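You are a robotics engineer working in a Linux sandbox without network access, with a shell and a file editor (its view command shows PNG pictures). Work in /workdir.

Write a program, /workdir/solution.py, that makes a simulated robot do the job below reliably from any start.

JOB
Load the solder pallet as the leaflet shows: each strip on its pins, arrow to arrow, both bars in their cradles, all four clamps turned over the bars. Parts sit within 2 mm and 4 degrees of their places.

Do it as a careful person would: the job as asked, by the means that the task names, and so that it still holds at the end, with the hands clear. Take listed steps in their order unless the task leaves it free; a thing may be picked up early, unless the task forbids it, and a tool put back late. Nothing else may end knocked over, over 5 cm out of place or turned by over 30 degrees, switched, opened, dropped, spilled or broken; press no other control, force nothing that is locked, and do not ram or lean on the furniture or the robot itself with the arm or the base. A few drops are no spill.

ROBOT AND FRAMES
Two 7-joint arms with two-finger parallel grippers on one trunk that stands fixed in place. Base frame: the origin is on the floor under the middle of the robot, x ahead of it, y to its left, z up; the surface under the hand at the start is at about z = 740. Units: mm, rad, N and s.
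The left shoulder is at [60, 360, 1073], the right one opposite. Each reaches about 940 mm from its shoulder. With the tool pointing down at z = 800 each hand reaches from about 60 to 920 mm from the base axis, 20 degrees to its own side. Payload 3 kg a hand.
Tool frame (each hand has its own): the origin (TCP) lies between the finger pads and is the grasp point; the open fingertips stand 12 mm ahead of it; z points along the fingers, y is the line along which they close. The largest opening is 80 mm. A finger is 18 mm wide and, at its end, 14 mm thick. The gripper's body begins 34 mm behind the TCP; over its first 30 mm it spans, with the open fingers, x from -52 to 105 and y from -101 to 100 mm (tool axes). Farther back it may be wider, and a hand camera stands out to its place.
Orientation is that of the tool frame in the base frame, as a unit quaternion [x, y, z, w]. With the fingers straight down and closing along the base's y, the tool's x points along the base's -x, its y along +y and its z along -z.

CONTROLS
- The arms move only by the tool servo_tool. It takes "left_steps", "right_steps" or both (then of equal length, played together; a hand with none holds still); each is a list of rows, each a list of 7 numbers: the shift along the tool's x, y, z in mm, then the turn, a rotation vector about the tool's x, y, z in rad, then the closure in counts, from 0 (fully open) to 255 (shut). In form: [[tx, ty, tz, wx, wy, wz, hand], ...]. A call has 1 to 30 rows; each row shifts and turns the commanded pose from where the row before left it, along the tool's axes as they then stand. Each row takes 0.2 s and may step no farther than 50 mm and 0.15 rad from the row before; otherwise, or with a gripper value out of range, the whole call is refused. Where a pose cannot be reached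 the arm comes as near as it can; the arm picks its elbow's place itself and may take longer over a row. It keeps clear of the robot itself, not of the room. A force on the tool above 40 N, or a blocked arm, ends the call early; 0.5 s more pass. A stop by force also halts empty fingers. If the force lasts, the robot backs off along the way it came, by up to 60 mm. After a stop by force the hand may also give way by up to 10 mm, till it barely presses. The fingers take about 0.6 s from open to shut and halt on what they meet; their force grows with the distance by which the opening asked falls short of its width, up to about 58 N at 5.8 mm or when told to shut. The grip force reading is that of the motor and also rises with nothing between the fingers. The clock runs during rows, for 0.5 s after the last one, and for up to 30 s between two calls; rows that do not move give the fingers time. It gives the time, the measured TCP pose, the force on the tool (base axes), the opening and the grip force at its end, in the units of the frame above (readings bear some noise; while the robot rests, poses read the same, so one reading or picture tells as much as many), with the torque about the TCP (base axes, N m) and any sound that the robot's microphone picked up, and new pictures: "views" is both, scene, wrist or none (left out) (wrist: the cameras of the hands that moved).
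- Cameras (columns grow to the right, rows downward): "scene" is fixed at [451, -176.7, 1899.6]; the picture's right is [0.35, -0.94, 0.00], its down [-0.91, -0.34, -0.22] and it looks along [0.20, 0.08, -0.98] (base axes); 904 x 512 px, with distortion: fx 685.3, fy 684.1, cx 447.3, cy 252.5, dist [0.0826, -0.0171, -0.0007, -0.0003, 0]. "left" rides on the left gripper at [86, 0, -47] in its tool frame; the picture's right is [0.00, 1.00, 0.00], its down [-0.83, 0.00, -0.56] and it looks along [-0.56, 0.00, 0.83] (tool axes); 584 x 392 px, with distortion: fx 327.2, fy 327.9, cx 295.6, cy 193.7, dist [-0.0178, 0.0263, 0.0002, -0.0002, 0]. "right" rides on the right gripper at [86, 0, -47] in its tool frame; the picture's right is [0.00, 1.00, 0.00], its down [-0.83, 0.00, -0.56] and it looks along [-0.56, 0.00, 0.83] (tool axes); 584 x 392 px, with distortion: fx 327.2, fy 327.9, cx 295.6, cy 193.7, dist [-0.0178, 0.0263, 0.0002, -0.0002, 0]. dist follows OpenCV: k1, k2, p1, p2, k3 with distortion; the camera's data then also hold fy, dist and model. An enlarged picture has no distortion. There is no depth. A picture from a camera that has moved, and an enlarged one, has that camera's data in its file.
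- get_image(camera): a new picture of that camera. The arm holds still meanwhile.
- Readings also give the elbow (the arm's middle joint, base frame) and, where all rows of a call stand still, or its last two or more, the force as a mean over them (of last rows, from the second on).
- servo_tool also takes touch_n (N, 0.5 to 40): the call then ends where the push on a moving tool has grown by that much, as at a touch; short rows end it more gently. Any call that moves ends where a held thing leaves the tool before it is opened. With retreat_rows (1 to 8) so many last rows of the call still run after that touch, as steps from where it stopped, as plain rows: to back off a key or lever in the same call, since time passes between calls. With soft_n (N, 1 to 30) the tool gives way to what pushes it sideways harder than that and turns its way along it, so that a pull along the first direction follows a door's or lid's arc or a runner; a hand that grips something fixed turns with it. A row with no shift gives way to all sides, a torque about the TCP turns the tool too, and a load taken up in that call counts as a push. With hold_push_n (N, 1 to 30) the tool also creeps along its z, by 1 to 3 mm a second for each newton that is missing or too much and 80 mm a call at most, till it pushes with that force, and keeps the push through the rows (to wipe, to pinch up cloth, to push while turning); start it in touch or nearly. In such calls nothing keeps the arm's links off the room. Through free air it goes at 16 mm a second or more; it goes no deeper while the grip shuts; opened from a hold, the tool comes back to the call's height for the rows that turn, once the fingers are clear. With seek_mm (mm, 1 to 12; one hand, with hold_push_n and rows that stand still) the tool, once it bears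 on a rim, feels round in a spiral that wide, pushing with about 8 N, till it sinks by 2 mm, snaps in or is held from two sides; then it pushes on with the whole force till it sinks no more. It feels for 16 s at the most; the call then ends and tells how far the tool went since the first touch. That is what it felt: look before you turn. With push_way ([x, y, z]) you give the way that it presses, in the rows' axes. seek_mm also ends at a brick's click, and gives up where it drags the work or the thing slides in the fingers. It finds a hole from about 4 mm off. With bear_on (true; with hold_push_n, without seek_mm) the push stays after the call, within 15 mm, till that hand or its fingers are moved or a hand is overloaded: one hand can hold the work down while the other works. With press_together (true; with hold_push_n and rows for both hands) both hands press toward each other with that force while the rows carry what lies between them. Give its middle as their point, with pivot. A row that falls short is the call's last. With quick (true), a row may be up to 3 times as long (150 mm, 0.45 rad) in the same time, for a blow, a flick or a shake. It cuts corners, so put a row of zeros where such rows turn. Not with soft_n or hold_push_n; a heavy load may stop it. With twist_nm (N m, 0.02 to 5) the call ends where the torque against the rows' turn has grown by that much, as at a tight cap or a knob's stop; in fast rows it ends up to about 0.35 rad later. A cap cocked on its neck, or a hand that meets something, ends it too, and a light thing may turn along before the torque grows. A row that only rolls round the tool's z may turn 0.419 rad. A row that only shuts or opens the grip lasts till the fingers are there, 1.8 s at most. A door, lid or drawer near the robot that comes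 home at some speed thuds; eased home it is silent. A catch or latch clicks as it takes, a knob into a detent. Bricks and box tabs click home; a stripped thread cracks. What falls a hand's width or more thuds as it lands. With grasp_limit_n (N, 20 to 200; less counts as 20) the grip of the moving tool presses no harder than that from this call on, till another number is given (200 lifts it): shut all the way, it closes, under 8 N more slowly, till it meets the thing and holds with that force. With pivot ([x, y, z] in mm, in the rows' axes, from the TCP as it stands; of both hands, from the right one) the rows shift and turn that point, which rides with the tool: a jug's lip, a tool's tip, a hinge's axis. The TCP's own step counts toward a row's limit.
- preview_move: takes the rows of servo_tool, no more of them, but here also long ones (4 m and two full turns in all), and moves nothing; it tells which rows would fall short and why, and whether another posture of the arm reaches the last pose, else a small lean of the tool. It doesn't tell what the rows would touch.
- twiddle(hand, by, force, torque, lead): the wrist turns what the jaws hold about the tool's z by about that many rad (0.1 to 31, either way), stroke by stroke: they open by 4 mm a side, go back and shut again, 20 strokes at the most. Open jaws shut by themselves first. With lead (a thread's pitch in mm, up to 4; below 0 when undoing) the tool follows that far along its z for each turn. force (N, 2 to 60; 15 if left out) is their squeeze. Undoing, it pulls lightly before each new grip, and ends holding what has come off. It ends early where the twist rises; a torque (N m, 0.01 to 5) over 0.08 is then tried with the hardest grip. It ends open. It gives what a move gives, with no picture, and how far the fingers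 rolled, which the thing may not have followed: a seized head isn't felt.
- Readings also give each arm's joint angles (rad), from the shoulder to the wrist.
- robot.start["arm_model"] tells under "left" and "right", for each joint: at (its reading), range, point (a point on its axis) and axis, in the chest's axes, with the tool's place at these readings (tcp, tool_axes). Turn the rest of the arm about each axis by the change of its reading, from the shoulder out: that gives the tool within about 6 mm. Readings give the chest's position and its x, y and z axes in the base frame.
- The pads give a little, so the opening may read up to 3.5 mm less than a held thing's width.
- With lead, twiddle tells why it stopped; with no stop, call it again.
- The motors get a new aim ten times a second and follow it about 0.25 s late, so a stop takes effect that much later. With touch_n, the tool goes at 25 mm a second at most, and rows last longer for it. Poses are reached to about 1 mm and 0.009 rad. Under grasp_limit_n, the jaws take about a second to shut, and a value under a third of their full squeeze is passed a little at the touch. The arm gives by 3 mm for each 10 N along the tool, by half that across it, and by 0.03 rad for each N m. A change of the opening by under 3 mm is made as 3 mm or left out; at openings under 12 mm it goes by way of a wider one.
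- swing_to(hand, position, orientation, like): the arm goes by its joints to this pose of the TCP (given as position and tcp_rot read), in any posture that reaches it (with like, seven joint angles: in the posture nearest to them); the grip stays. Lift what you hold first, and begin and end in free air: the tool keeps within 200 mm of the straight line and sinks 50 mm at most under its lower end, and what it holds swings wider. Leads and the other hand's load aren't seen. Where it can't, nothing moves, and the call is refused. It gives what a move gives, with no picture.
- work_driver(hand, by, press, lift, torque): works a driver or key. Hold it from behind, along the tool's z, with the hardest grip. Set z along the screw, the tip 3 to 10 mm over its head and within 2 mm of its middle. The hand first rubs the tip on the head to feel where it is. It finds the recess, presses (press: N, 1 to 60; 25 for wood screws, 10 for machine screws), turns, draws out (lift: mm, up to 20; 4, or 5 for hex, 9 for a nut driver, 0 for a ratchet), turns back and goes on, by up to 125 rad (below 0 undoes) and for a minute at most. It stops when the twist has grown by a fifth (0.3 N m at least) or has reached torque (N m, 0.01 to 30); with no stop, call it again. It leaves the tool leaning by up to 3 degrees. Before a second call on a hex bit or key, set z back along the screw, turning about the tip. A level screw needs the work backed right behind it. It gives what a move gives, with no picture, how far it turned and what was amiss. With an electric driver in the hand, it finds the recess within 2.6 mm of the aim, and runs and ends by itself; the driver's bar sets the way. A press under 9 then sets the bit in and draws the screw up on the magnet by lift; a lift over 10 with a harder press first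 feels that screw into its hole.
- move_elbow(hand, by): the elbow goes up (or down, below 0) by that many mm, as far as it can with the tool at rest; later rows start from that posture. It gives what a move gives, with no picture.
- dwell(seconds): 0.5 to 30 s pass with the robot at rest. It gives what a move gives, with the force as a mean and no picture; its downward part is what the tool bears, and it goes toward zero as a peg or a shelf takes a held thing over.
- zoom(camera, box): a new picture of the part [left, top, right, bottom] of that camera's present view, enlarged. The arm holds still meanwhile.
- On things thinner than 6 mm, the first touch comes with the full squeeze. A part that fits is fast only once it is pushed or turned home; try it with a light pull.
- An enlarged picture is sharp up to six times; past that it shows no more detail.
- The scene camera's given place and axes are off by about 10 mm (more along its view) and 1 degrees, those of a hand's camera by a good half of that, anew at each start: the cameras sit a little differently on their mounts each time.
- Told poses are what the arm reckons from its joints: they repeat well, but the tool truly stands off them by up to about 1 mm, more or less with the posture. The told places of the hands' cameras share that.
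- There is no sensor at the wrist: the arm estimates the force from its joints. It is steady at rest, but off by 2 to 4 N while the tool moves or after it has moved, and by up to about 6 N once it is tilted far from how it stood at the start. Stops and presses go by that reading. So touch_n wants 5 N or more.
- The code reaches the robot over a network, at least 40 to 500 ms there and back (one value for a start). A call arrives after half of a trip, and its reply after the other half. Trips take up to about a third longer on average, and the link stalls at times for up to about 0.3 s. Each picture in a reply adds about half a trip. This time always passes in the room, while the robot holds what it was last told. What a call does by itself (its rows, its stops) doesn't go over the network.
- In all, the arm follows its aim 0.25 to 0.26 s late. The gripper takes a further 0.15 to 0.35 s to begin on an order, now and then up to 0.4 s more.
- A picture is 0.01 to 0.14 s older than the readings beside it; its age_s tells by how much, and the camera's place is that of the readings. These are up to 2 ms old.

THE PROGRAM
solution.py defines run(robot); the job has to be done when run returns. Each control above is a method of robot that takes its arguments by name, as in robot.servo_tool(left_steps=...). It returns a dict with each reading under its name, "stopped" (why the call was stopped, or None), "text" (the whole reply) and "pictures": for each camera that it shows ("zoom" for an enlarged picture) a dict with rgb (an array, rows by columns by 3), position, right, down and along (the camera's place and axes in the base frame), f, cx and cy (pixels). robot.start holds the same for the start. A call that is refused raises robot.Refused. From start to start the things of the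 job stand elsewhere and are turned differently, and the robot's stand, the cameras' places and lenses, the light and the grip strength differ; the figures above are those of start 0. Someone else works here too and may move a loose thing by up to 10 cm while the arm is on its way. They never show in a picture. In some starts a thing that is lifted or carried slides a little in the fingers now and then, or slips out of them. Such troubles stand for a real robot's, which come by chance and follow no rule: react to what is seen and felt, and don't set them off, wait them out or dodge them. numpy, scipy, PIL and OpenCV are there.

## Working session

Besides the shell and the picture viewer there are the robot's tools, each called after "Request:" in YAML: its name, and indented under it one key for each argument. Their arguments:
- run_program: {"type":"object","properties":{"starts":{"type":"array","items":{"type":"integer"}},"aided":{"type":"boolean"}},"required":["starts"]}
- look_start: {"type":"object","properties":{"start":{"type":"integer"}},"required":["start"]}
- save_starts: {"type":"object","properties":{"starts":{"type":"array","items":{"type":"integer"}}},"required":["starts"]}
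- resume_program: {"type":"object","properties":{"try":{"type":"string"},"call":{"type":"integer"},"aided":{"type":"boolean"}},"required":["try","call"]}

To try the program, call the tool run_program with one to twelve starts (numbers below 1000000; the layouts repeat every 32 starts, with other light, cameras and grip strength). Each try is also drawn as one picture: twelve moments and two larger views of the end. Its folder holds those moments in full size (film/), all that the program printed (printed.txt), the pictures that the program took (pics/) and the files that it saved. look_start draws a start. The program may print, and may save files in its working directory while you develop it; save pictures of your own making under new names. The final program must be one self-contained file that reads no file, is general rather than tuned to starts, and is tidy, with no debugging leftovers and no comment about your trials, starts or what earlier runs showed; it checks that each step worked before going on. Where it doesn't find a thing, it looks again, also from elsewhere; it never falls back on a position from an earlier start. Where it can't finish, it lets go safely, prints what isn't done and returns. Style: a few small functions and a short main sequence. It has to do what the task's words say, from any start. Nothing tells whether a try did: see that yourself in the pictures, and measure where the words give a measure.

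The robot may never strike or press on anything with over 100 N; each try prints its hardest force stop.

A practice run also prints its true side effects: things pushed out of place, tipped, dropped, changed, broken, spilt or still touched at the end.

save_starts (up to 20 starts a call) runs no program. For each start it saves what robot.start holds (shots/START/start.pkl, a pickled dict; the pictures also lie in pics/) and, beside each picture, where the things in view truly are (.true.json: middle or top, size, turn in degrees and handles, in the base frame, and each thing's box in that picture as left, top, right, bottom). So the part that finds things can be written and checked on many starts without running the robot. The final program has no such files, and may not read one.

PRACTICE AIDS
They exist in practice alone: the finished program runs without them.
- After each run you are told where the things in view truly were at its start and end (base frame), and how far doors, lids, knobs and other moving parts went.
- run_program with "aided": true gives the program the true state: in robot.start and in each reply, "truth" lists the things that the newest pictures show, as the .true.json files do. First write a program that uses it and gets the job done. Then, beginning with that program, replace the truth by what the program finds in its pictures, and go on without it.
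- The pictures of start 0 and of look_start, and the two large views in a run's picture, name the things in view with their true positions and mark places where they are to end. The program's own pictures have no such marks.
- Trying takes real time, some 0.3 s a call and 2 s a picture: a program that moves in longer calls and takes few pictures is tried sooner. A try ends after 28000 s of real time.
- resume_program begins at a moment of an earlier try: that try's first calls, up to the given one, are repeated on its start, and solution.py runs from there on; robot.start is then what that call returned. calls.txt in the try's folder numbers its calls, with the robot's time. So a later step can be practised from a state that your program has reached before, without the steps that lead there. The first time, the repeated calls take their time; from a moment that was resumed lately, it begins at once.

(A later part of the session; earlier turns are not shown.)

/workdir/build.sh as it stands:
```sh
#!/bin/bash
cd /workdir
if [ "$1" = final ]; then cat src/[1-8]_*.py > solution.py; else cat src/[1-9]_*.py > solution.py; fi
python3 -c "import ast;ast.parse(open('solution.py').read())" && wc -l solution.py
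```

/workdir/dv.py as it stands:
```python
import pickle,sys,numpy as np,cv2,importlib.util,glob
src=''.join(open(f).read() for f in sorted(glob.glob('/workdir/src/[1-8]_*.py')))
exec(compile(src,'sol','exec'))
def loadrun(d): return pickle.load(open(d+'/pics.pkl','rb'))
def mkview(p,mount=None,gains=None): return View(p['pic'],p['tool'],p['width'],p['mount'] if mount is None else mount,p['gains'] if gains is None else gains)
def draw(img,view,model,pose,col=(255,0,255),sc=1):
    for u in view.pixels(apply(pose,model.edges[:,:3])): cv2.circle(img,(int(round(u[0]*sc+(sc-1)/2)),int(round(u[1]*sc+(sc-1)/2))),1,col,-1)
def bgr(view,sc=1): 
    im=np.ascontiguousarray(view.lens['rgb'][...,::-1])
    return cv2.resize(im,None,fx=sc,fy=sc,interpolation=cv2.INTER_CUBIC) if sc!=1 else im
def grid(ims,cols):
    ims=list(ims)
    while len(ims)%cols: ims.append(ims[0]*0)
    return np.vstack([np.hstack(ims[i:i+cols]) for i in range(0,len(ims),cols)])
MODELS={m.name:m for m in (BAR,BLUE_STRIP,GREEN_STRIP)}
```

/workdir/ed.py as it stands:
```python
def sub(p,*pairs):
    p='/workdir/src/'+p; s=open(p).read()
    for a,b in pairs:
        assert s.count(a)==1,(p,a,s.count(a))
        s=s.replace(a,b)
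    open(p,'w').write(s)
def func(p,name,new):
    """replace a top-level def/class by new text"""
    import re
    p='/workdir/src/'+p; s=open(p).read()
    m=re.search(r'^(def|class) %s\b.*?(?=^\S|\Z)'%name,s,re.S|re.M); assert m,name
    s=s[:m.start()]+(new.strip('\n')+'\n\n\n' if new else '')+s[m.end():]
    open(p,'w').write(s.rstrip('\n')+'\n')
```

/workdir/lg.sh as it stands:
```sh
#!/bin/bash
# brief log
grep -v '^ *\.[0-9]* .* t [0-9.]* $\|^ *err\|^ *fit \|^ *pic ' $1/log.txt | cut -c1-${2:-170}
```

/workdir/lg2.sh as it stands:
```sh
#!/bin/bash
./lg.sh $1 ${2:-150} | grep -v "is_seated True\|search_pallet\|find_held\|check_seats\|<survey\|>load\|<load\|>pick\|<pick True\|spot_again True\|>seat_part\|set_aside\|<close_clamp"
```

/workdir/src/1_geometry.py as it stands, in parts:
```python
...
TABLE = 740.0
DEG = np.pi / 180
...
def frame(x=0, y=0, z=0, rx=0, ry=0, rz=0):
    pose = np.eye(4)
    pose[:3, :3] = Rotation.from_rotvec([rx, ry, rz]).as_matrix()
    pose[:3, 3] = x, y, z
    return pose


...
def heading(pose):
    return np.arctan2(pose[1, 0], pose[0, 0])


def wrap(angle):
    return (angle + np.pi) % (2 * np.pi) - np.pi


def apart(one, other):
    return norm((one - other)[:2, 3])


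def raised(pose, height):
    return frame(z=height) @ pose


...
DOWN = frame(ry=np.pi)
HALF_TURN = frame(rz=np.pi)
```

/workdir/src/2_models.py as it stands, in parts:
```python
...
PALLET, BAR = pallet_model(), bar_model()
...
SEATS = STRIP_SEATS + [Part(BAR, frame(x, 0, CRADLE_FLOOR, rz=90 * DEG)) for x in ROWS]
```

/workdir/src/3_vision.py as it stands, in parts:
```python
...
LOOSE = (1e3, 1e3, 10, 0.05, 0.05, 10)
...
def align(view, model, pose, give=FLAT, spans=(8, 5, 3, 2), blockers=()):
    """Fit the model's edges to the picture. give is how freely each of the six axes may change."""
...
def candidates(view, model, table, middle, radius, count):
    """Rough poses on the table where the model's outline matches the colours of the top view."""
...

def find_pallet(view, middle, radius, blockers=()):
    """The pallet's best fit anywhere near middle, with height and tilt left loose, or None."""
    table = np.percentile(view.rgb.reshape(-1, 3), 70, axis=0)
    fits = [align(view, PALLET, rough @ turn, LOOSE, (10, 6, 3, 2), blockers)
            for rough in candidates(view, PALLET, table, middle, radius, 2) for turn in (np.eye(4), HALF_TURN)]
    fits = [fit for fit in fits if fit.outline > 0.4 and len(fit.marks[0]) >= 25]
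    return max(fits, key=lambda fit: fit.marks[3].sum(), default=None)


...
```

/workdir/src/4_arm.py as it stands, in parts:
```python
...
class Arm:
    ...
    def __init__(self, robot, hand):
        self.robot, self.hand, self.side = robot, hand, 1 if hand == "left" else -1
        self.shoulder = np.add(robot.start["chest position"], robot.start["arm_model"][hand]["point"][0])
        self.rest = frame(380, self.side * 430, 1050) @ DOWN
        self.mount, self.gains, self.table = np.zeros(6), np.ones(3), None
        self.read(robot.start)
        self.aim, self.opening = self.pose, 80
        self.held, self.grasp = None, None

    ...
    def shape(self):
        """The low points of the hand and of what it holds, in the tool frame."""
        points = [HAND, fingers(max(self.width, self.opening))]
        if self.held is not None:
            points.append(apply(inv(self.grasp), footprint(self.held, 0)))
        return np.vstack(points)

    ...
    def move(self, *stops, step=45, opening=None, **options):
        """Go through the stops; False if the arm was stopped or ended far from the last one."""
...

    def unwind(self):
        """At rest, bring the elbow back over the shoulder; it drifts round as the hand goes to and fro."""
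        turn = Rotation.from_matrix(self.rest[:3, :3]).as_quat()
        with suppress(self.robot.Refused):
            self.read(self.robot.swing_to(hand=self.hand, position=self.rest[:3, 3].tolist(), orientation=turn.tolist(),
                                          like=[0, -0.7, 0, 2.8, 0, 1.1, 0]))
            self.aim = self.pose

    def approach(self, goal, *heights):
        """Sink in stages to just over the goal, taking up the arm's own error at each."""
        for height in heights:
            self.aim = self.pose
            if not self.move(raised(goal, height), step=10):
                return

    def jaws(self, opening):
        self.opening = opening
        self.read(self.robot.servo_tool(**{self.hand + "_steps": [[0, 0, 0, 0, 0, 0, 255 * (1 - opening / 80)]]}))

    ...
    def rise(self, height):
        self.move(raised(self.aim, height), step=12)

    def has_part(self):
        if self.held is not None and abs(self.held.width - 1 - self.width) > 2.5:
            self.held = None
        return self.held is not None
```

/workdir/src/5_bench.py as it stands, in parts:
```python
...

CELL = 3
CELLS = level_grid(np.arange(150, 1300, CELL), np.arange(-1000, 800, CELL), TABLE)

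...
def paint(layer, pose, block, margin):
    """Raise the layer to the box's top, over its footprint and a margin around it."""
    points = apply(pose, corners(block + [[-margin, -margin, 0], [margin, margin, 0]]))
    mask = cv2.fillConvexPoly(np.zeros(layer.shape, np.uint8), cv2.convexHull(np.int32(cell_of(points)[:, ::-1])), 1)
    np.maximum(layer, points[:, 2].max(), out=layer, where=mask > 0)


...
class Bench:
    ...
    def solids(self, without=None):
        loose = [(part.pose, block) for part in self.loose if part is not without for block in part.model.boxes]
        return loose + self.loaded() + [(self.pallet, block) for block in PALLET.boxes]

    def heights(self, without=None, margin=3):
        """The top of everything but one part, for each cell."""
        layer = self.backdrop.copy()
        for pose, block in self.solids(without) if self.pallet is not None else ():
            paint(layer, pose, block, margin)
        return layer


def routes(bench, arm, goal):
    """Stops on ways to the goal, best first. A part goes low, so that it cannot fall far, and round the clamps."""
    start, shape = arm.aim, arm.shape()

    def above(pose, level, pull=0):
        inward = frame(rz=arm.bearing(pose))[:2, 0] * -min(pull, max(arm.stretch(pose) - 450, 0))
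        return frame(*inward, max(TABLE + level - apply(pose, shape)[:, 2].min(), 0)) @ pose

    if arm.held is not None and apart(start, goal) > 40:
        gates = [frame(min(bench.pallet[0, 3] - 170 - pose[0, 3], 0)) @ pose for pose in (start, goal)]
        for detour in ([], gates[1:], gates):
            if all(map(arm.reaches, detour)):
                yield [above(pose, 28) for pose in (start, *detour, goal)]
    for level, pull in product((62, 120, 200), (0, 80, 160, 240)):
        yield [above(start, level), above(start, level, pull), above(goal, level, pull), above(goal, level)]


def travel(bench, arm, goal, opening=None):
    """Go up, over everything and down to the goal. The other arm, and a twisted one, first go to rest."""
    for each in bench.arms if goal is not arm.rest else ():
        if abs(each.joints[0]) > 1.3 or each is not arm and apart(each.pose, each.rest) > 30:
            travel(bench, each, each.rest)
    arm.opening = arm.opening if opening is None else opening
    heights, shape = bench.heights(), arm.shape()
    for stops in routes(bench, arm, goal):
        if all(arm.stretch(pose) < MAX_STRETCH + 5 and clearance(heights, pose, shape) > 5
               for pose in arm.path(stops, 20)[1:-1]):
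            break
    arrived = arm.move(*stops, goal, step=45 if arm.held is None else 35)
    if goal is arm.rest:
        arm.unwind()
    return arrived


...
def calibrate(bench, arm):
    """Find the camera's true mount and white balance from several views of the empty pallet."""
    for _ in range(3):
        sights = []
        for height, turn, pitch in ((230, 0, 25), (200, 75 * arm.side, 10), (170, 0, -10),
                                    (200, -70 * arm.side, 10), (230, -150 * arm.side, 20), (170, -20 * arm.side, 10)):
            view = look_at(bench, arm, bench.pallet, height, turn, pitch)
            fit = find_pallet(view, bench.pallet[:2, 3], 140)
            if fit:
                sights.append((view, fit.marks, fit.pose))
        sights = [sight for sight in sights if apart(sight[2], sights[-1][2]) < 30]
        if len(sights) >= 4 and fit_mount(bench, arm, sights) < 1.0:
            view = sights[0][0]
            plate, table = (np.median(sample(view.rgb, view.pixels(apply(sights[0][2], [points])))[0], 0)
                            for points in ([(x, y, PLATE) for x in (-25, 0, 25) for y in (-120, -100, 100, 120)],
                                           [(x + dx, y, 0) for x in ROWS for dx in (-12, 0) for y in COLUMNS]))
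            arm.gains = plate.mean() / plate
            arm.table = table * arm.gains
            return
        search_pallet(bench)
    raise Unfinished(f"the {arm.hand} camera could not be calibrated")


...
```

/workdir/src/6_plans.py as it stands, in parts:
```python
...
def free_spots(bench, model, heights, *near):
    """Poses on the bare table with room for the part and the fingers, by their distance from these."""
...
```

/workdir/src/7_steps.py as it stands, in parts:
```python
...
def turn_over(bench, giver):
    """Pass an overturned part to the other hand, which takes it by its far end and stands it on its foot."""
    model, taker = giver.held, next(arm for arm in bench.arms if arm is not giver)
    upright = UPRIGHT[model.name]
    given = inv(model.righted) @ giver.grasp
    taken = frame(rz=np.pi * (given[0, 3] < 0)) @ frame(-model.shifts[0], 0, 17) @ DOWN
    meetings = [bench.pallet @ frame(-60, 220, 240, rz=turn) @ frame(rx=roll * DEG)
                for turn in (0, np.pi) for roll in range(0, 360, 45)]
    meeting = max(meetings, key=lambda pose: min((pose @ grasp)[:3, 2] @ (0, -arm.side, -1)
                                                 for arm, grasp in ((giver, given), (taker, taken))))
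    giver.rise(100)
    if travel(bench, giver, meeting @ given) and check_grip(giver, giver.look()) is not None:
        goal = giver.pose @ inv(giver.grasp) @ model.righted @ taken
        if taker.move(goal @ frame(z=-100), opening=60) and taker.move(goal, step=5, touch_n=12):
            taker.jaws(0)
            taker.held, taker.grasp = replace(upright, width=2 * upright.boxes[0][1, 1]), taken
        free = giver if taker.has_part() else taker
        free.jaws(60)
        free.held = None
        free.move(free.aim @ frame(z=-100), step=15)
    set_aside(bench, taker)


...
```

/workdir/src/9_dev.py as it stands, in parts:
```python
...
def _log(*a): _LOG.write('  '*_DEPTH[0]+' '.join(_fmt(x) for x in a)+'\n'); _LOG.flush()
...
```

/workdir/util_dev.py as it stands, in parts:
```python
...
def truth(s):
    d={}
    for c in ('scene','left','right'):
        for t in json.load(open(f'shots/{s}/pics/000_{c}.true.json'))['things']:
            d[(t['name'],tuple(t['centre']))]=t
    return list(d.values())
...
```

View /workdir/pics/t6.png

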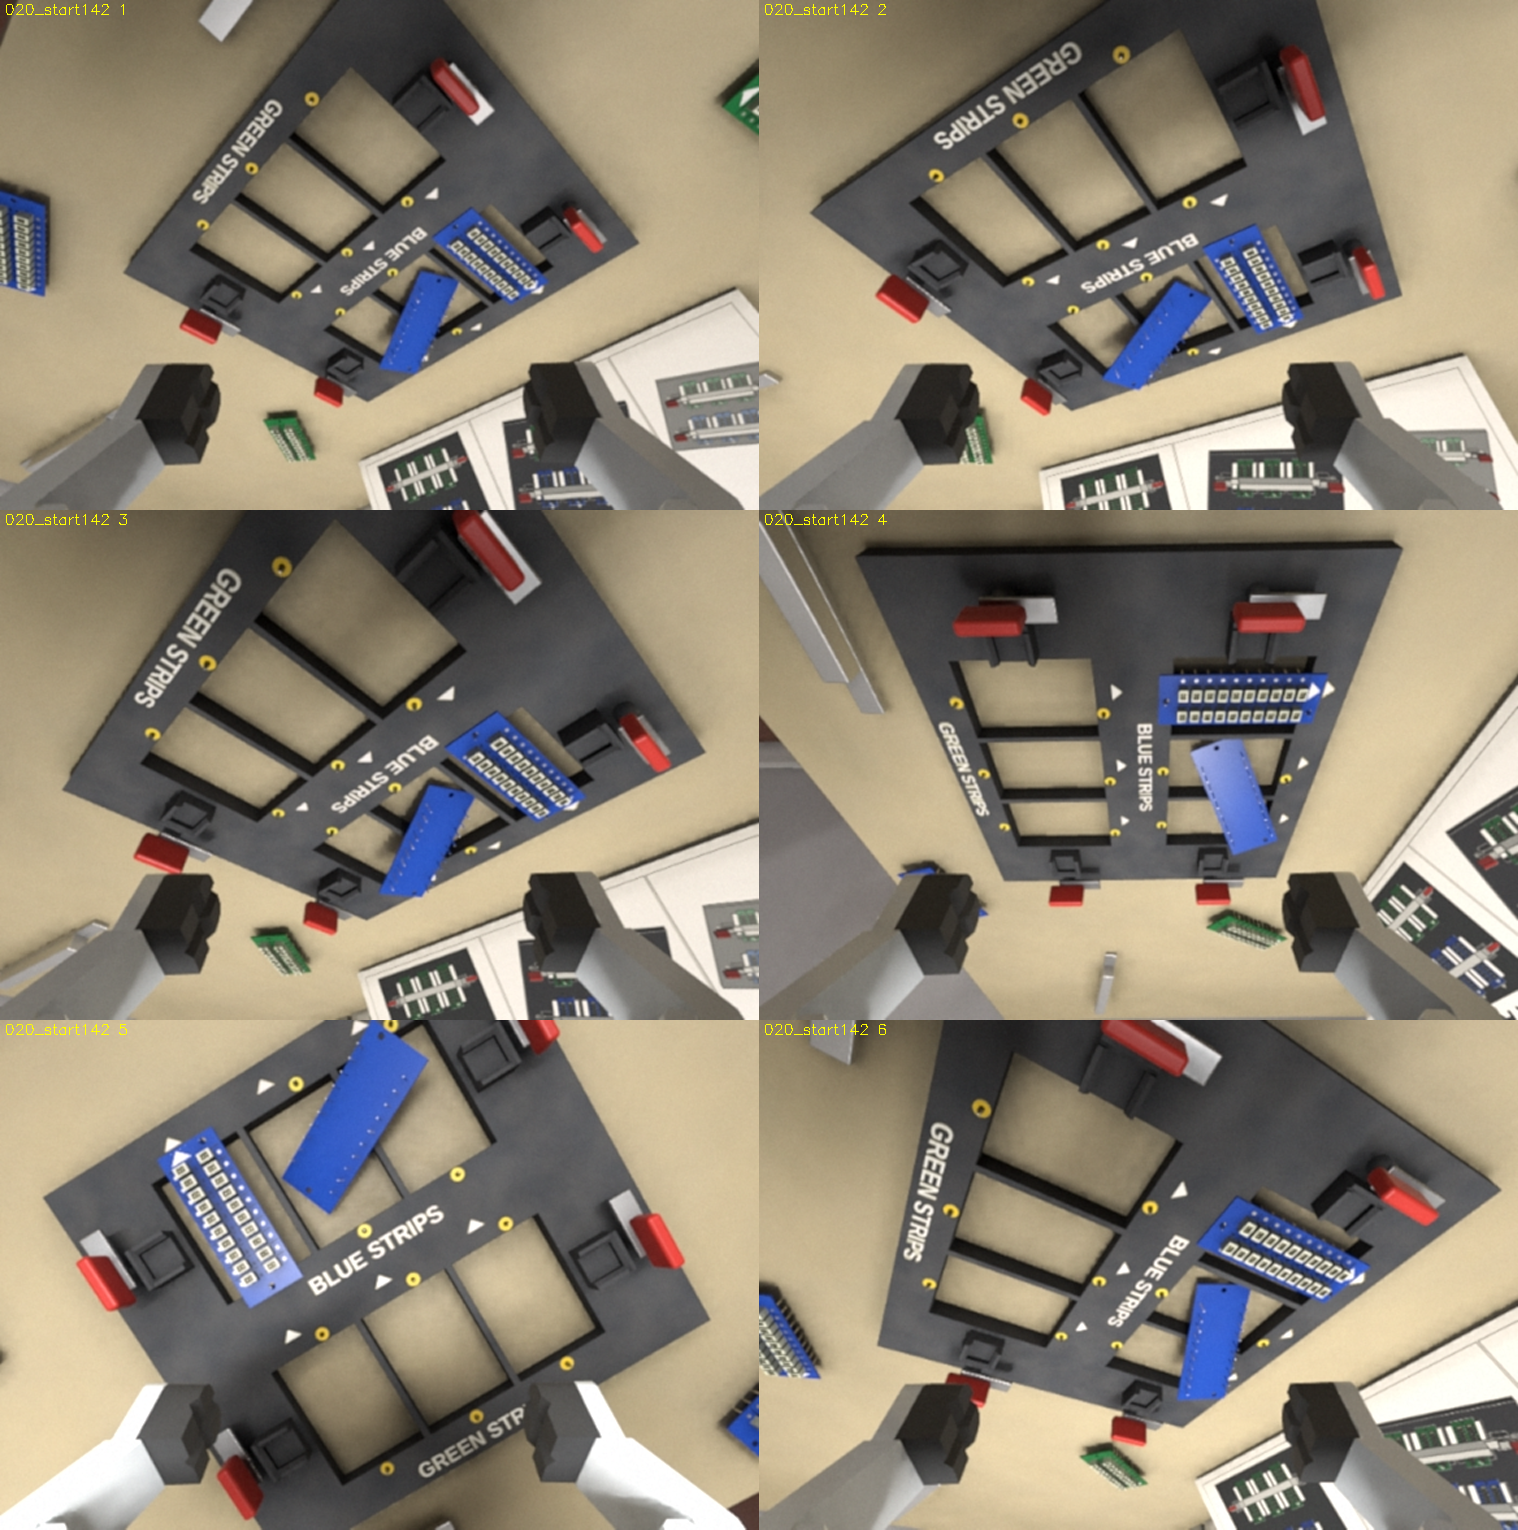

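```bash
cd /workdir && grep -n "find_pallet(" src/*.py && python3 - <<'E'
from ed import *
func('3_vision.py','find_pallet','''
def find_pallet(view, middle, radius, guesses=()):
    """The pallet's best fit anywhere near middle, with height and tilt left loose, or None."""
    table = np.percentile(view.rgb.reshape(-1, 3), 70, axis=0)
    fits = [align(view, PALLET, rough @ turn, LOOSE, (16, 10, 6, 3, 2))
            for rough in [*candidates(view, PALLET, table, middle, radius, 2), *guesses]
            for turn in (np.eye(4), HALF_TURN)]
    fits = [fit for fit in fits if fit.outline > 0.4 and fit.detail > 0.3 and len(fit.marks[0]) >= 25]
    return max(fits, key=lambda fit: fit.marks[3].sum(), default=None)
''')
sub('5_bench.py',('find_pallet(view, bench.pallet[:2, 3], 140)','find_pallet(view, bench.pallet[:2, 3], 140, [bench.pallet])'))
E
cat > t29.py <<'E'
from dv import *
for run in sys.argv[1:]:
  R=loadrun(run); out=[]; so=[]
  for i,p in enumerate(R['pics']):
    v=mkview(p)
    if p['tag'].endswith('calibrate/look_at') and i<13:
        f=find_pallet(v,p['pallet'][:2,3],140,[p['pallet']]); out.append('%.2f'%f.detail if f else 'NONE')
    elif p['tag'].endswith('search_pallet/look_at'):
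        f=find_pallet(v,np.array([680,-150]) if p['pallet'] is None else p['pallet'][:2,3],320); so.append('%.2f/%.2f'%(f.outline,f.detail) if f else 'NONE')
  print(run[5:],min(out),out.count('NONE'),*so)
E
python3 t29.py runs/020* runs/019_* runs/016*
```

```text
src/3_vision.py:232:def find_pallet(view, middle, radius, blockers=()):
src/5_bench.py:138:        fit = find_pallet(view, place[:2, 3], 320)
src/5_bench.py:199:            fit = find_pallet(view, bench.pallet[:2, 3], 140)
020_start142 0.82 0 0.85/0.90 0.85/0.90 0.85/0.91 0.89/0.91
019_start128 0.97 0 0.88/1.00 0.95/1.00 0.89/0.64 0.79/0.59 0.78/0.58
019_start129 0.97 0 0.89/1.00 0.92/1.00 0.89/0.84 0.87/0.57 0.74/0.61 0.72/0.50
019_start133 0.97 0 0.94/1.00 0.96/0.99 0.89/0.59 0.75/0.59 0.71/0.60
019_start135 0.96 0 0.89/1.00 0.97/1.00 0.90/0.59 0.89/0.63 0.82/0.63 0.77/0.61 0.79/0.58
019_start136 0.94 0 0.83/0.99 0.95/1.00 0.84/0.62 0.76/0.60 0.77/0.61
019_start138 0.97 0 0.87/1.00 0.93/1.00 0.88/0.77 0.90/0.77 0.87/0.70 0.89/0.67 0.87/0.59 0.87/0.58 0.85/0.60
019_start140 0.95 0 0.87/1.00 0.97/1.00 0.92/0.84 0.85/0.60 0.89/0.62 0.87/0.63 0.76/0.60 0.71/0.54
019_start142 0.97 0 0.90/1.00 0.95/1.00 0.94/0.93 0.87/0.92 0.85/0.92 0.87/0.91 0.88/0.93
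016_start100 0.97 0 0.94/0.99 0.96/1.00 0.92/0.58 0.90/0.55 0.91/0.59 0.90/0.59 0.77/0.59 0.78/0.60
016_start102 0.95 0 0.94/0.98 0.96/0.99 0.95/1.00 0.89/0.54 0.74/0.56 0.75/0.59
016_start107 0.98 0 0.86/1.00 0.95/1.00 0.92/0.61 0.80/0.62 0.78/0.63
016_start113 0.97 0 0.87/1.00 0.96/1.00 0.95/0.93 0.90/0.62 0.89/0.61 0.78/0.60 0.78/0.62
016_start123 0.97 0 0.85/1.00 0.93/1.00 0.89/0.64 0.87/0.63 0.77/0.60
016_start99 0.97 0 0.93/0.98 0.94/1.00 0.89/0.58 0.89/0.58 0.90/0.59 0.89/0.58 0.89/0.62 0.89/0.60 0.89/0.57 0.87/0.60 0.89/0.60 0.91/0.59 0.89/0.61 0.89/0.58 0.82/0.58 0.81/0.60 0.81/0.59 0.82/0.58 0.80/0.56 0.82/0.60 0.82/0.58 0.82/0.60 0.83/0.61 0.85/0.58 0.83/0.63 0.79/0.62 0.82/0.63 0.84/0.59
```

```bash
cd /workdir && ./build.sh
```

```text
1421 solution.py
```

Request:
resume_program:
  try: "019_start142"
  call: 106

```text
start 142: the program ran to its end; ended at 825 s after 299 calls; force stops 2, the hardest at 40 N; side effects: none; picture: runs/021_start142/film.png
truly, at the start (base frame, mm): green socket strip middle [764.0, 201.0, 748.0], turned -97.0 degrees; green socket strip middle [780.0, -525.0, 748.0], turned -128.0 degrees; green socket strip middle [769.0, -30.0, 748.0], turned 105.0 degrees; blue socket strip middle [627.0, -510.0, 748.0], turned 95.0 degrees; blue socket strip middle [691.0, 83.0, 748.0], turned 172.0 degrees; blue socket strip middle [481.0, -436.0, 748.0], turned -162.0 degrees; hold-down bar middle [510.0, -119.0, 749.0], turned 88.0 degrees; hold-down bar middle [610.0, -698.0, 749.0], turned -99.0 degrees; front right turn clamp middle [608.0, -389.0, 774.0], turned to 0.0 degrees (shut 0.0, open 90.0); front left turn clamp middle [608.0, -151.0, 774.0], turned to 0.0 degrees (shut 0.0, open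 90.0); black solder pallet middle [665.0, -270.0, 752.0], turned -90.0 degrees; back right turn clamp middle [728.0, -389.0, 774.0], turned to 0.0 degrees (shut 0.0, open 90.0); back left turn clamp middle [728.0, -151.0, 774.0], turned to 0.0 degrees (shut 0.0, open 90.0)
truly, at the end (base frame, mm): green socket strip middle [604.0, -329.0, 751.0], turned -90.0 degrees; green socket strip middle [604.0, -271.0, 751.0], turned -90.0 degrees; green socket strip middle [604.0, -212.0, 751.0], turned -90.0 degrees; blue socket strip middle [724.0, -271.0, 751.0], turned -90.0 degrees; blue socket strip middle [724.0, -212.0, 751.0], turned -90.0 degrees; blue socket strip middle [724.0, -328.0, 751.0], turned -90.0 degrees; hold-down bar middle [724.0, -271.0, 769.0], turned 90.0 degrees; hold-down bar middle [604.0, -271.0, 769.0], turned -90.0 degrees; front right turn clamp middle [604.0, -387.0, 774.0], turned to 90.0 degrees (shut 0.0, open 90.0); sealed lead carton middle [745.0, 666.0, 1000.0], turned -86.0 degrees; back right turn clamp middle [724.0, -387.0, 774.0], turned to 90.0 degrees (shut 0.0, open 90.0); black solder pallet middle [664.0, -270.0, 752.0], turned -90.0 degrees
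truly, parts that move: front right turn clamp turns from 0 (shut) to 90 (open) degrees: 0 at the start, 0 to 90 on the way, 90 at the end; front left turn clamp turns from 0 (shut) to 90 (open) degrees: 0 at the start, 0 to 90 on the way, 90 at the end; back right turn clamp turns from 0 (shut) to 90 (open) degrees: 0 at the start, 0 to 90 on the way, 90 at the end; back left turn clamp turns from 0 (shut) to 90 (open) degrees: 0 at the start, 0 to 90 on the way, 90 at the end
The pallet is loaded and clamped.
```

```bash
cd /workdir && grep -n "STOP" runs/021_start142/log.txt | cut -c1-260; n=$(grep -n ">turn_over" runs/021_start142/log.txt | head -1 | cut -d: -f1); sed -n "$((n-22)),$((n+34))p" runs/021_start142/log.txt | grep -v "^ *fit\|^ *err" | cut -c1-200
```

```text
342:    .119 l [521.7 344.6 964.8 h-1.6 t0.6] w 29.80 F [1.0, -0.9, -0.5] j [0.0, -0.1, 0.0, 2.5, -0.0, 0.8, 0.0] t 474.20 STOP stopped in row 8 (left hand): the force on the tool passed its limit at 40 N (the readings are from after the 
345:    .121 l [531.2 338.3 959.9 h-0.3 t2.0] w 29.80 F [0.1, -0.7, -0.4] j [0.0, -0.1, 0.0, 2.5, -0.0, 0.7, 0.0] t 475.90 STOP stopped in row 3 (left hand): the force on the tool passed its limit at 40 N (the readings are from after the 
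347:    .122 l [533.0 338.1 960.2 h-0.1 t2.6] w 29.80 F [-1.2, -0.7, -0.2] j [0.0, -0.1, 0.0, 2.5, -0.0, 0.7, 0.0] t 477.20 STOP stopped in row 3 (left hand): the force on the tool changed by as much as was asked; the commanded pose now li
607:    .213 r [582.5 -649.3 792.1 h82.1 t0.2] w 0.00 F [-0.3, -1.0, -1.5] j [-0.7, 0.6, 0.2, 2.0, -0.2, 0.5, -1.8] t 648.20 STOP stopped in row 4 (right hand): the held thing left the tool; the commanded pose is now the measured onesed: invalid option -- '2'
Usage: sed [OPTION]... {script-only-if-no-other-script} [input-file]...

  -n, --quiet, --silent
                 suppress automatic printing of pattern space
      --debug
                 annotate program execution
  -e script, --expression=script
                 add the script to the commands to be executed
  -f script-file, --file=script-file
                 add the contents of script-file to the commands to be executed
  --follow-symlinks
                 follow symlinks when processing in place
  -i[SUFFIX], --in-place[=SUFFIX]
                 edit files in place (makes backup if SUFFIX supplied)
  -l N, --line-length=N
                 specify the desired line-wrap length for the 'l' command
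  --posix
                 disable all GNU extensions.
  -E, -r, --regexp-extended
                 use extended regular expressions in the script
                 (for portability use POSIX -E).
  -s, --separate
                 consider files as separate rather than as a single,
                 continuous long stream.
      --sandbox
                 operate in sandbox mode (disable e/r/w commands).
  -u, --unbuffered
                 load minimal amounts of data from the input files and flush
                 the output buffers more often
  -z, --null-data
                 separate lines by NUL characters
      --help     display this help and exit
      --version  output version information and exit

If no -e, --expression, -f, or --file option is given, then the first
non-option argument is taken as the sed script to interpret.  All
remaining arguments are names of input files; if no input files are
specified, then the standard input is read.

GNU sed home page: <https://www.gnu.org/software/sed/>.
General help using GNU software: <https://www.gnu.org/gethelp/>.
```

```bash
cd /workdir && ./lg2.sh runs/021_start142 170 | sed -n 6,62p; sed -n 336,350p runs/021_start142/log.txt | cut -c1-170
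```

```text
<calibrate None 2.1s
>survey 
    <track_pallet [665.3 -270.7 739.8 h-0.2 t0.0] 0.0s
    <is_seated False 0.0s
    <is_seated False 0.1s
    <is_seated False 0.0s
    <track_pallet [665.2 -271.0 740.0 h-0.2 t0.0] 0.0s
    <is_seated False 0.0s
    <is_seated False 0.0s
    <is_seated False 0.0s
    <is_seated False 0.0s
  >sweep  ((0 -350 400) (0 -120 400) (0 120 400) (0 350 400))
    noted blue strip[480.4 -436.7 740.0 h-72.4 t0.0] bar[609.5 -698.8 740.0 h80.7 t0.0] bar[509.8 -120.4 740.0 h87.8 t0.0] green strip[781.5 -527.3 740.0 h-37.3 t0.0] gre
  <sweep (blue strip[728.0 -271.0 740.0 h0.0 t0.0] green strip[782.0 -526.3 740.0 h-37.0 t0.0] green strip[914.0 -447.0 740.0 h84.0 t0.0] bar[609.5 -698.8 740.0 h80.7 t0.
  noted blue strip[724.3 -271.7 745.9 h1.6 t3.7] missing
  <plan Carry(right blue strip[724.3 -271.7 745.9 h1.6 t3.7] [0.0 0.0 22.6 h0.0 t0.0] c0.0 None) 0.0s
    slide blue strip [-0.43, -0.27, -0.11, -0.04, -0.26, 0.14]
    <track_pallet [665.3 -270.5 739.9 h-0.3 t0.0] 0.1s
    slide blue strip [-0.26, 0.24, 0.3, -0.0, -0.1, -0.03]
  <seat_part True 0.7s
  <track_pallet [664.9 -270.4 739.5 h-0.2 t0.0] 0.1s
  <plan Carry(right blue strip[480.4 -436.7 740.0 h-72.4 t0.0] [0.0 0.0 22.6 h0.0 t0.0] c0.0 None) 0.0s
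    slide blue strip [0.15, -0.38, 0.62, 0.04, -0.05, 0.1]
    <track_pallet [665.2 -270.6 739.9 h-0.4 t0.0] 0.1s
    slide blue strip [-0.75, 0.01, -0.03, -0.01, -0.05, -0.08]
  <seat_part True 1.0s
  <track_pallet [665.1 -270.6 739.9 h-0.3 t0.0] 0.1s
  <plan Carry(right green strip[770.3 -30.9 740.0 h-165.2 t0.0] [0.0 0.0 22.6 h0.0 t0.0] c0.0 None) 0.0s
    slide green strip [-1.58, -0.21, 0.59, -0.03, -0.15, 0.14]
    <track_pallet [664.9 -270.4 739.7 h-0.1 t0.0] 0.1s
    slide green strip [-0.04, -0.08, -0.24, -0.03, -0.2, 0.06]
  <seat_part True 0.9s
  <track_pallet [665.0 -270.8 739.7 h-0.2 t0.0] 0.1s
  <plan Carry(right green strip[781.5 -527.3 740.0 h-37.3 t0.0] [0.0 0.0 22.6 h0.0 t0.0] c0.0 None) 0.0s
    slide green strip [-0.1, -0.3, 0.41, -0.02, -0.17, 0.05]
    <track_pallet [664.9 -270.8 740.0 h-0.2 t0.0] 0.1s
    slide green strip [-0.09, 0.1, -0.07, -0.01, 0.17, 0.0]
  <seat_part True 1.0s
  <track_pallet [664.9 -271.0 739.9 h-0.4 t0.0] 0.1s
  <plan Carry(left green strip[767.4 200.1 740.0 h-5.5 t0.0] [0.0 0.0 22.6 h0.0 t0.0] c0.0 [720.0 60.0 740.0 h-60.0 t0.0]) 0.0s
    .119 l [521.7 344.6 964.8 h-1.6 t0.6] w 29.80 F [1.0, -0.9, -0.5] j [0.0, -0.1, 0.0, 2.5, -0.0, 0.8, 0.0] t 474.20 STOP stopped in row 8 (left hand): the force on the
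    .121 l [531.2 338.3 959.9 h-0.3 t2.0] w 29.80 F [0.1, -0.7, -0.4] j [0.0, -0.1, 0.0, 2.5, -0.0, 0.7, 0.0] t 475.90 STOP stopped in row 3 (left hand): the force on the
    .122 l [533.0 338.1 960.2 h-0.1 t2.6] w 29.80 F [-1.2, -0.7, -0.2] j [0.0, -0.1, 0.0, 2.5, -0.0, 0.7, 0.0] t 477.20 STOP stopped in row 3 (left hand): the force on th
    >survey 
        <track_pallet [665.1 -270.3 739.9 h-0.2 t0.0] 0.1s
        <is_seated False 0.0s
        <track_pallet [664.9 -270.9 739.9 h-0.3 t0.0] 0.1s
        <is_seated False 0.0s
        <is_seated False 0.1s
      >sweep  ((0 -350 400) (0 -120 400) (0 120 400) (0 350 400))
        noted bar[509.8 -120.8 740.0 h87.9 t0.0] bar[609.4 -699.0 740.0 h80.7 t0.0] green strip[767.0 199.9 740.0 h-6.0 t0.0] missing
      <sweep (green strip[915.2 -446.8 740.0 h90.0 t0.0] bar[609.4 -699.0 740.0 h80.7 t0.0] bar[872.6 -447.3 740.0 h87.2 t0.0] bar[867.2 -868.8 740.0 h0.0 t0.0] bar[629.2
  <pick False 8.3s
  <plan Carry(left green strip[767.0 199.9 740.0 h-6.0 t0.0] [0.0 0.0 22.6 h0.0 t0.0] c0.0 [690.0 -60.0 740.0 h0.0 t0.0]) 0.0s
  >put_down  left [690.0 -60.0 740.0 h0.0 t0.0]
    slide green strip [-0.44, 0.0, 0.49, -0.02, -0.2, -0.13]
  <put_down True 0.4s
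    fit green strip [605.4 -270.4 742.4 h-0.2 t0.1] 1.00 1.00 80 7229
  <is_seated True 0.0s
  <plan Carry(left green strip[767.4 200.1 740.0 h-5.5 t0.0] [0.0 0.0 22.6 h0.0 t0.0] c0.0 [720.0 60.0 740.0 h-60.0 t0.0]) 0.0s
  >pick  Carry(left green strip[767.4 200.1 740.0 h-5.5 t0.0] [0.0 0.0 22.6 h0.0 t0.0] c0.0 [720.0 60.0 740.0 h-60.0 t0.0])
    .117 r [380.1 -430.0 1049.1 h0.0 t0.0] w 26.50 F [0.5, 0.5, 0.4] j [-0.1, -0.7, -0.1, 2.8, -0.1, 1.1, -0.1] t 470.40 
    .118 r [380.3 -430.0 1050.0 h0.0 t0.0] w 26.50 F [0.4, -0.1, -0.8] j [-0.1, -0.7, -0.1, 2.8, -0.1, 1.1, -0.1] t 471.30 
    .119 l [521.7 344.6 964.8 h-1.6 t0.6] w 29.80 F [1.0, -0.9, -0.5] j [0.0, -0.1, 0.0, 2.5, -0.0, 0.8, 0.0] t 474.20 STOP stopped in row 8 (left hand): the force on the
      pic 37
    <spot_again True 0.2s
    .121 l [531.2 338.3 959.9 h-0.3 t2.0] w 29.80 F [0.1, -0.7, -0.4] j [0.0, -0.1, 0.0, 2.5, -0.0, 0.7, 0.0] t 475.90 STOP stopped in row 3 (left hand): the force on the
    err [251.82, 105.92, -175.35, -0.47, -1.92, -7.2]
    .122 l [533.0 338.1 960.2 h-0.1 t2.6] w 29.80 F [-1.2, -0.7, -0.2] j [0.0, -0.1, 0.0, 2.5, -0.0, 0.7, 0.0] t 477.20 STOP stopped in row 3 (left hand): the force on th
    .123 l [532.1 338.1 960.3 h-0.1 t2.3] w 29.80 F [-3.6, 0.8, -0.2] j [0.0, -0.1, 0.0, 2.5, -0.0, 0.7, 0.1] t 478.10 
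    .124 l [532.6 337.3 984.4 h-0.2 t2.1] w 29.80 F [-3.8, -2.2, -2.5] j [0.0, -0.1, 0.0, 2.5, -0.0, 0.8, 0.1] t 479.60 
    >survey 
```

View /workdir/runs/021_start142/film.png

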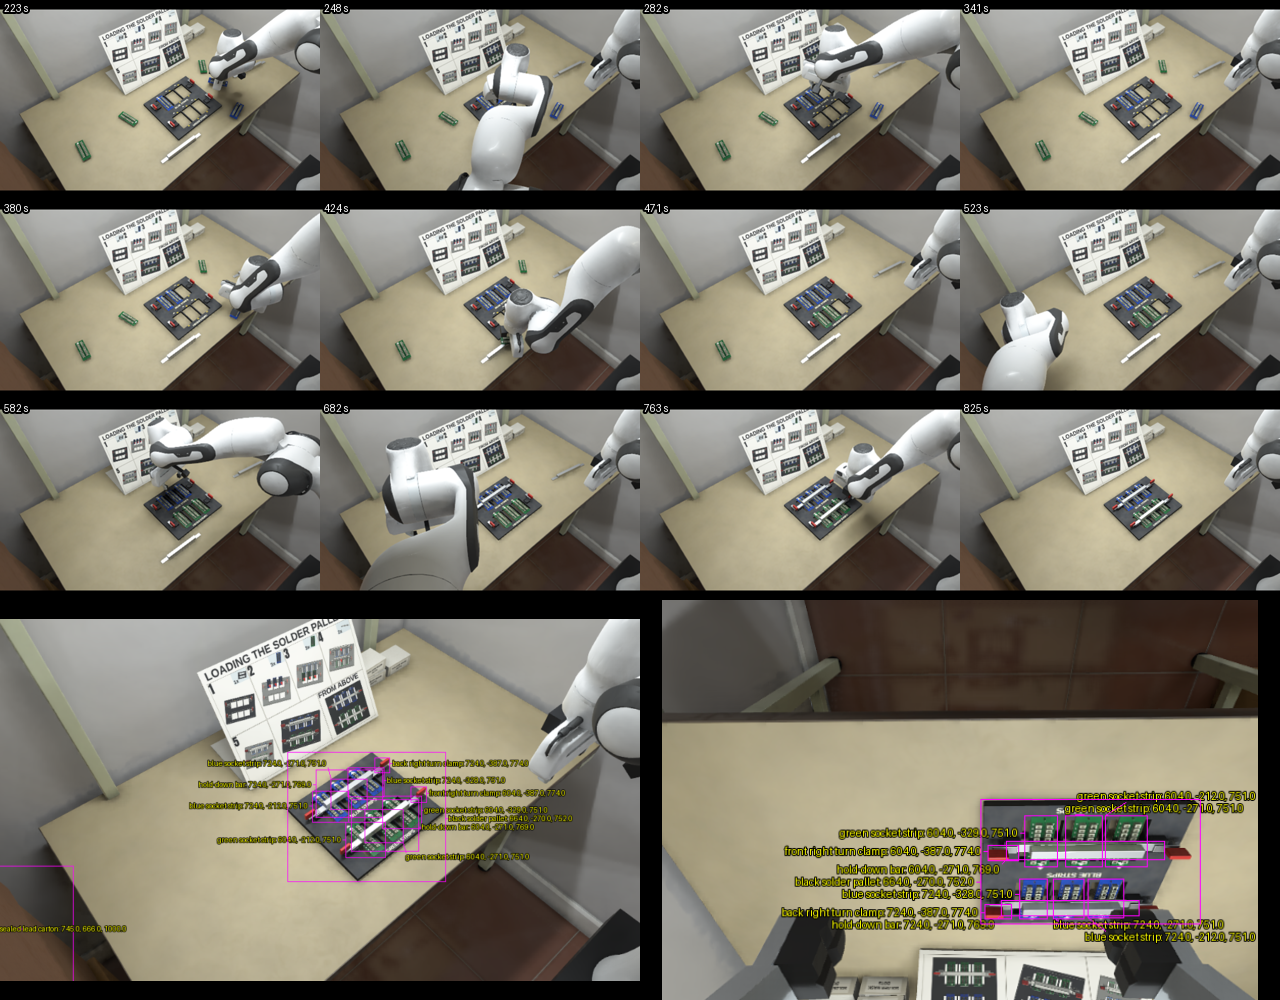

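```bash
cd /workdir && cat util_dev.py | head -20; python3 - <<'E'
from util_dev import truth,start
import collections
for s in range(32):
    T=truth(s); c=[t for t in T if 'pallet' in t['name']][0]['centre']
    o=[t for t in T if not any(k in t['name'] for k in ('strip','bar','clamp','pallet','leaflet'))]
    ys=[t['centre'][1]-c[1] for t in T if 'strip' in t['name'] or ' bar' in t['name']]
    print(s,[round(x) for x in c[:2]],'parts dy %d..%d'%(min(ys),max(ys)),*['%s %s %s %s|'%(t['name'][-14:],[round(a-b) for a,b in zip(t['centre'],list(c[:2])+[0])],[round(x) for x in t.get('size',[])],round(t.get('yaw',0))) for t in o if t['centre'][2]>800 or t['centre'][2]<730])
E
```

```text
import json,pickle,glob,numpy as np
def truth(s):
    d={}
    for c in ('scene','left','right'):
        for t in json.load(open(f'shots/{s}/pics/000_{c}.true.json'))['things']:
            d[(t['name'],tuple(t['centre']))]=t
    return list(d.values())
def start(s): return pickle.load(open(f'shots/{s}/start.pkl','rb'))
0 [715, -120] parts dy -405..350
1 [665, -170] parts dy -366..390
2 [665, -170] parts dy -415..412
3 [765, -70] parts dy -421..437
4 [765, -120] parts dy -324..450
5 [665, -170] parts dy -299..412 ed lead carton [77, 936, 1000] [520, 400, 400] -87|
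6 [765, -170] parts dy -419..393
7 [715, -170] parts dy -347..360
8 [715, -170] parts dy -445..406
9 [665, -220] parts dy -392..413
10 [715, -170] parts dy -341..307
11 [715, -120] parts dy -403..420
12 [715, -220] parts dy -368..424
13 [665, -120] parts dy -410..376
14 [665, -270] parts dy -428..471
15 [715, -70] parts dy -383..469
16 [615, -170] parts dy -428..354
17 [715, -170] parts dy -441..386
18 [665, -270] parts dy -416..349
19 [665, -270] parts dy -310..452
20 [665, -120] parts dy -381..416
21 [665, -70] parts dy -395..384
22 [665, -120] parts dy -415..441
23 [665, -170] parts dy -381..439 ed lead carton [77, 936, 1000] [520, 400, 400] -87|
24 [715, -120] parts dy -349..406
25 [715, -170] parts dy -421..423
26 [715, -70] parts dy -278..399
27 [715, -170] parts dy -386..472
28 [665, -270] parts dy -410..476
29 [665, -220] parts dy -391..409
30 [615, -220] parts dy -376..432
31 [665, -170] parts dy -398..451
```

```bash
cd /workdir && python3 - <<'E'
from ed import *
sub('4_arm.py',
 ('''        self.rest = frame(380, self.side * 430, 1050) @ DOWN
''','''        self.porch, self.rest = (frame(380, self.side * y, 1050) @ DOWN for y in (230, 430))
'''),
 ('''            if not self.move(raised(goal, height), step=10):''','''            if not self.move(raised(goal, height), step=10, touch_n=18):'''),
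 ('''    def unwind(self):''','''    def resting(self):
        return apart(self.pose, self.rest) < 30

    def unwind(self):'''))
sub('5_bench.py',
 ('''        """The top of everything but one part, for each cell."""
        layer = self.backdrop.copy()
        for pose, block in self.solids(without) if self.pallet is not None else ():
            paint(layer, pose, block, margin)
        return layer
''','''        """The top of everything but one part, for each cell. Anything may stand beside the bench."""
        layer = self.backdrop.copy()
        if self.pallet is not None:
            layer[abs(CELLS[..., 1] - self.pallet[1, 3]) > BENCH_HALF_WIDTH] = TABLE + 600
            for pose, block in self.solids(without):
                paint(layer, pose, block, margin)
        return layer
'''),
 ('CELL = 3\n','CELL, BENCH_HALF_WIDTH = 3, 640\n'),
 ('''    start, shape = arm.aim, arm.shape()
''','''    start, shape = arm.porch if arm.resting() else arm.aim, arm.shape()
'''),
 ('''each is not arm and apart(each.pose, each.rest) > 30:''','''each is not arm and not each.resting():'''),
 ('''in routes(bench, arm, goal):''','''in routes(bench, arm, arm.porch if goal is arm.rest else goal):'''))
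sub('7_steps.py',('frame(-60, 220, 240, rz=turn)','frame(-60, 200, 240, rz=turn)'),
 ('if taker.move(goal @ frame(z=-100), opening=60) and','if taker.move(taker.porch, goal @ frame(z=-100), opening=60) and'))
open('src/9_dev.py','a').write('''
TOSS={}
_co=carry_on
def carry_on(bench,carry,seat):
    k=SEATS.index(seat); arm=carry.arm
    if k in TOSS and arm.held is seat.model:
        roll,h,where=TOSS.pop(k); _log('TOSS',k)
        near=bench.pallet@frame(*where) if where else next(free_spots(bench,BAR,bench.heights(),bench.pallet@frame(-60,arm.side*300)))
        yaw=min((0,np.pi),key=lambda a:abs(wrap(a-heading(arm.pose@DOWN))))
        arm.rise(100); travel(bench,arm,frame(*near[:2,3],TABLE+h,rx=-arm.side*roll*DEG)@frame(rz=yaw)@DOWN)
        arm.jaws(70); arm.has_part(); arm.rise(80)
        return False
    return _co(bench,carry,seat)
''')
E
sed -i 's/^TOSS=.*/TOSS={0:(100,135,None),3:(100,135,None),6:(80,130,None),7:(70,125,None)}/' src/9_dev.py; ./build.sh
```

```text
1439 solution.py
```

Request:
run_program:
  starts: [142]

```text
start 142: the program ran to its end; ended at 368 s after 163 calls; force stops 0; side effects: none; picture: runs/022_start142/film.png
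truly, at the start (base frame, mm): green socket strip middle [764.0, 201.0, 748.0], turned -97.0 degrees; green socket strip middle [780.0, -525.0, 748.0], turned -128.0 degrees; green socket strip middle [769.0, -30.0, 748.0], turned 105.0 degrees; blue socket strip middle [627.0, -510.0, 748.0], turned 95.0 degrees; blue socket strip middle [691.0, 83.0, 748.0], turned 172.0 degrees; blue socket strip middle [481.0, -436.0, 748.0], turned -162.0 degrees; hold-down bar middle [510.0, -119.0, 749.0], turned 88.0 degrees; hold-down bar middle [610.0, -698.0, 749.0], turned -99.0 degrees; front right turn clamp middle [608.0, -389.0, 774.0], turned to 0.0 degrees (shut 0.0, open 90.0); front left turn clamp middle [608.0, -151.0, 774.0], turned to 0.0 degrees (shut 0.0, open 90.0); black solder pallet middle [665.0, -270.0, 752.0], turned -90.0 degrees; back right turn clamp middle [728.0, -389.0, 774.0], turned to 0.0 degrees (shut 0.0, open 90.0); back left turn clamp middle [728.0, -151.0, 774.0], turned to 0.0 degrees (shut 0.0, open 90.0)
truly, at the end (base frame, mm): green socket strip middle [764.0, 201.0, 748.0], turned -97.0 degrees; green socket strip middle [784.0, -529.0, 748.0], turned -123.0 degrees; green socket strip middle [769.0, -30.0, 748.0], turned 105.0 degrees; blue socket strip middle [725.0, -212.0, 751.0], turned -90.0 degrees; blue socket strip middle [723.0, -443.0, 750.0], turned -64.0 degrees; blue socket strip middle [725.0, -270.0, 751.0], turned -90.0 degrees; hold-down bar middle [510.0, -119.0, 749.0], turned 88.0 degrees; hold-down bar middle [610.0, -698.0, 749.0], turned -99.0 degrees; front right turn clamp middle [608.0, -389.0, 774.0], turned to 0.0 degrees (shut 0.0, open 90.0); sealed lead carton middle [742.0, 666.0, 1000.0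], turned -87.0 degrees; back right turn clamp middle [728.0, -389.0, 774.0], turned to 0.0 degrees (shut 0.0, open 90.0); black solder pallet middle [665.0, -270.0, 752.0], turned -90.0 degrees
truly, parts that move: front right turn clamp turns from 0 (shut) to 90 (open) degrees: 0 at the start, 0 to 0 on the way, 0 at the end; front left turn clamp turns from 0 (shut) to 90 (open) degrees: 0 at the start, 0 to 0 on the way, 0 at the end; back right turn clamp turns from 0 (shut) to 90 (open) degrees: 0 at the start, 0 to 0 on the way, 0 at the end; back left turn clamp turns from 0 (shut) to 90 (open) degrees: 0 at the start, 0 to 0 on the way, 0 at the end
Stopped: a blue strip could not be put in its place
Not done: a blue strip is not in its place; a green strip is not in its place; a green strip is not in its place; a green strip is not in its place; a bar is not in its place; a bar is not in its place; a clamp is not turned over its bar; a clamp is not turned over its bar; a clamp is not turned over its bar; a clamp is not turned over its bar
```

```bash
cd /workdir && ./lg2.sh runs/022_start142 170 | grep -v "track_pallet\|is_seated\|sweep" | sed -n 6,50p; python3 - <<'E'
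from dv import *
R=loadrun('runs/022_start142')
print([(i,p['tag'][-22:]) for i,p in enumerate(R['pics']) if 'inspect' in p['tag'] or 'turn_over' in p['tag']])
E
```

```text
<calibrate None 1.8s
>survey 
    noted blue strip[481.2 -436.9 740.0 h-72.1 t0.0] bar[610.3 -698.8 740.0 h81.0 t0.0] bar[509.8 -120.5 740.0 h87.7 t0.0] blue strip[623.6 -510.6 740.0 h5.1 t0.0] green 
  noted blue strip[690.5 82.3 740.0 h-97.8 t0.0] missing
  <plan Carry(right blue strip[690.5 82.3 740.0 h-97.8 t0.0] [0.0 0.0 22.6 h180.0 t0.0] c0.0 None) 0.0s
  TOSS 0
  .62 r [722.9 -582.8 1058.5 h179.9 t79.9] w 70.00 F [5.3, -0.8, 1.0] j [-0.7, 1.4, 0.1, 0.4, 1.5, 2.2, -0.2] t 145.00  heard: thud
  >survey 
      noted blue strip[480.8 -437.0 740.0 h-72.1 t0.0] bar[610.3 -698.6 740.0 h81.0 t0.0] bar[509.9 -120.2 740.0 h87.7 t0.0] blue strip[623.9 -510.4 740.0 h4.9 t0.0] gree
  <plan Carry(right blue strip[623.9 -510.4 740.0 h4.9 t0.0] [0.0 0.0 22.6 h0.0 t0.0] c0.0 None) 0.0s
    slide blue strip [-0.76, -0.44, 0.52, 0.06, -0.28, -0.08]
    slide blue strip [0.3, 0.38, 0.06, 0.05, 0.07, 0.02]
  <seat_part True 0.7s
  <plan Carry(right blue strip[480.8 -437.0 740.0 h-72.1 t0.0] [0.0 0.0 22.6 h0.0 t0.0] c0.0 None) 0.0s
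    slide blue strip [0.43, -0.3, 0.55, 0.07, -0.21, -0.16]
    slide blue strip [-0.82, -0.14, 0.22, 0.09, -0.13, 0.02]
  <seat_part True 0.7s
  <plan Carry(right blue strip[723.0 -442.5 740.0 h25.7 t0.0] [-12.0 0.0 22.6 h0.0 t0.0] c1.0 None) 0.0s
  <pick False 2.5s
  <plan None 0.1s
  >survey 
      noted bar[509.5 -120.9 740.0 h87.7 t0.0] bar[610.2 -699.0 740.0 h81.0 t0.0] green strip[767.1 199.8 740.0 h-6.3 t0.0] green strip[786.6 -530.4 740.0 h-32.4 t0.0] gr
  <plan Carry(right blue strip[723.2 -443.3 740.0 h-154.6 t0.0] [12.0 -0.0 22.6 h180.0 t0.0] c1.0 None) 0.0s
  <pick False 2.3s
  <plan None 0.1s
  >survey 
      noted bar[509.9 -120.6 740.0 h87.7 t0.0] bar[610.1 -698.6 740.0 h81.0 t0.0] green strip[786.1 -530.0 740.0 h-32.6 t0.0] green strip[764.4 -31.9 740.0 h14.5 t0.0] gr
  <plan Carry(right blue strip[722.8 -442.8 740.0 h-154.3 t0.0] [12.0 -0.0 22.6 h180.0 t0.0] c1.0 None) 0.0s
  <pick False 2.4s
  <plan None 0.1s
END bar[509.9 -120.6 740.0 h87.7 t0.0] bar[610.1 -698.6 740.0 h81.0 t0.0] green strip[786.1 -530.0 740.0 h-32.6 t0.0] green strip[764.4 -31.9 740.0 h14.5 t0.0] green stri
[(20, 'survey/inspect/look_at')]
```

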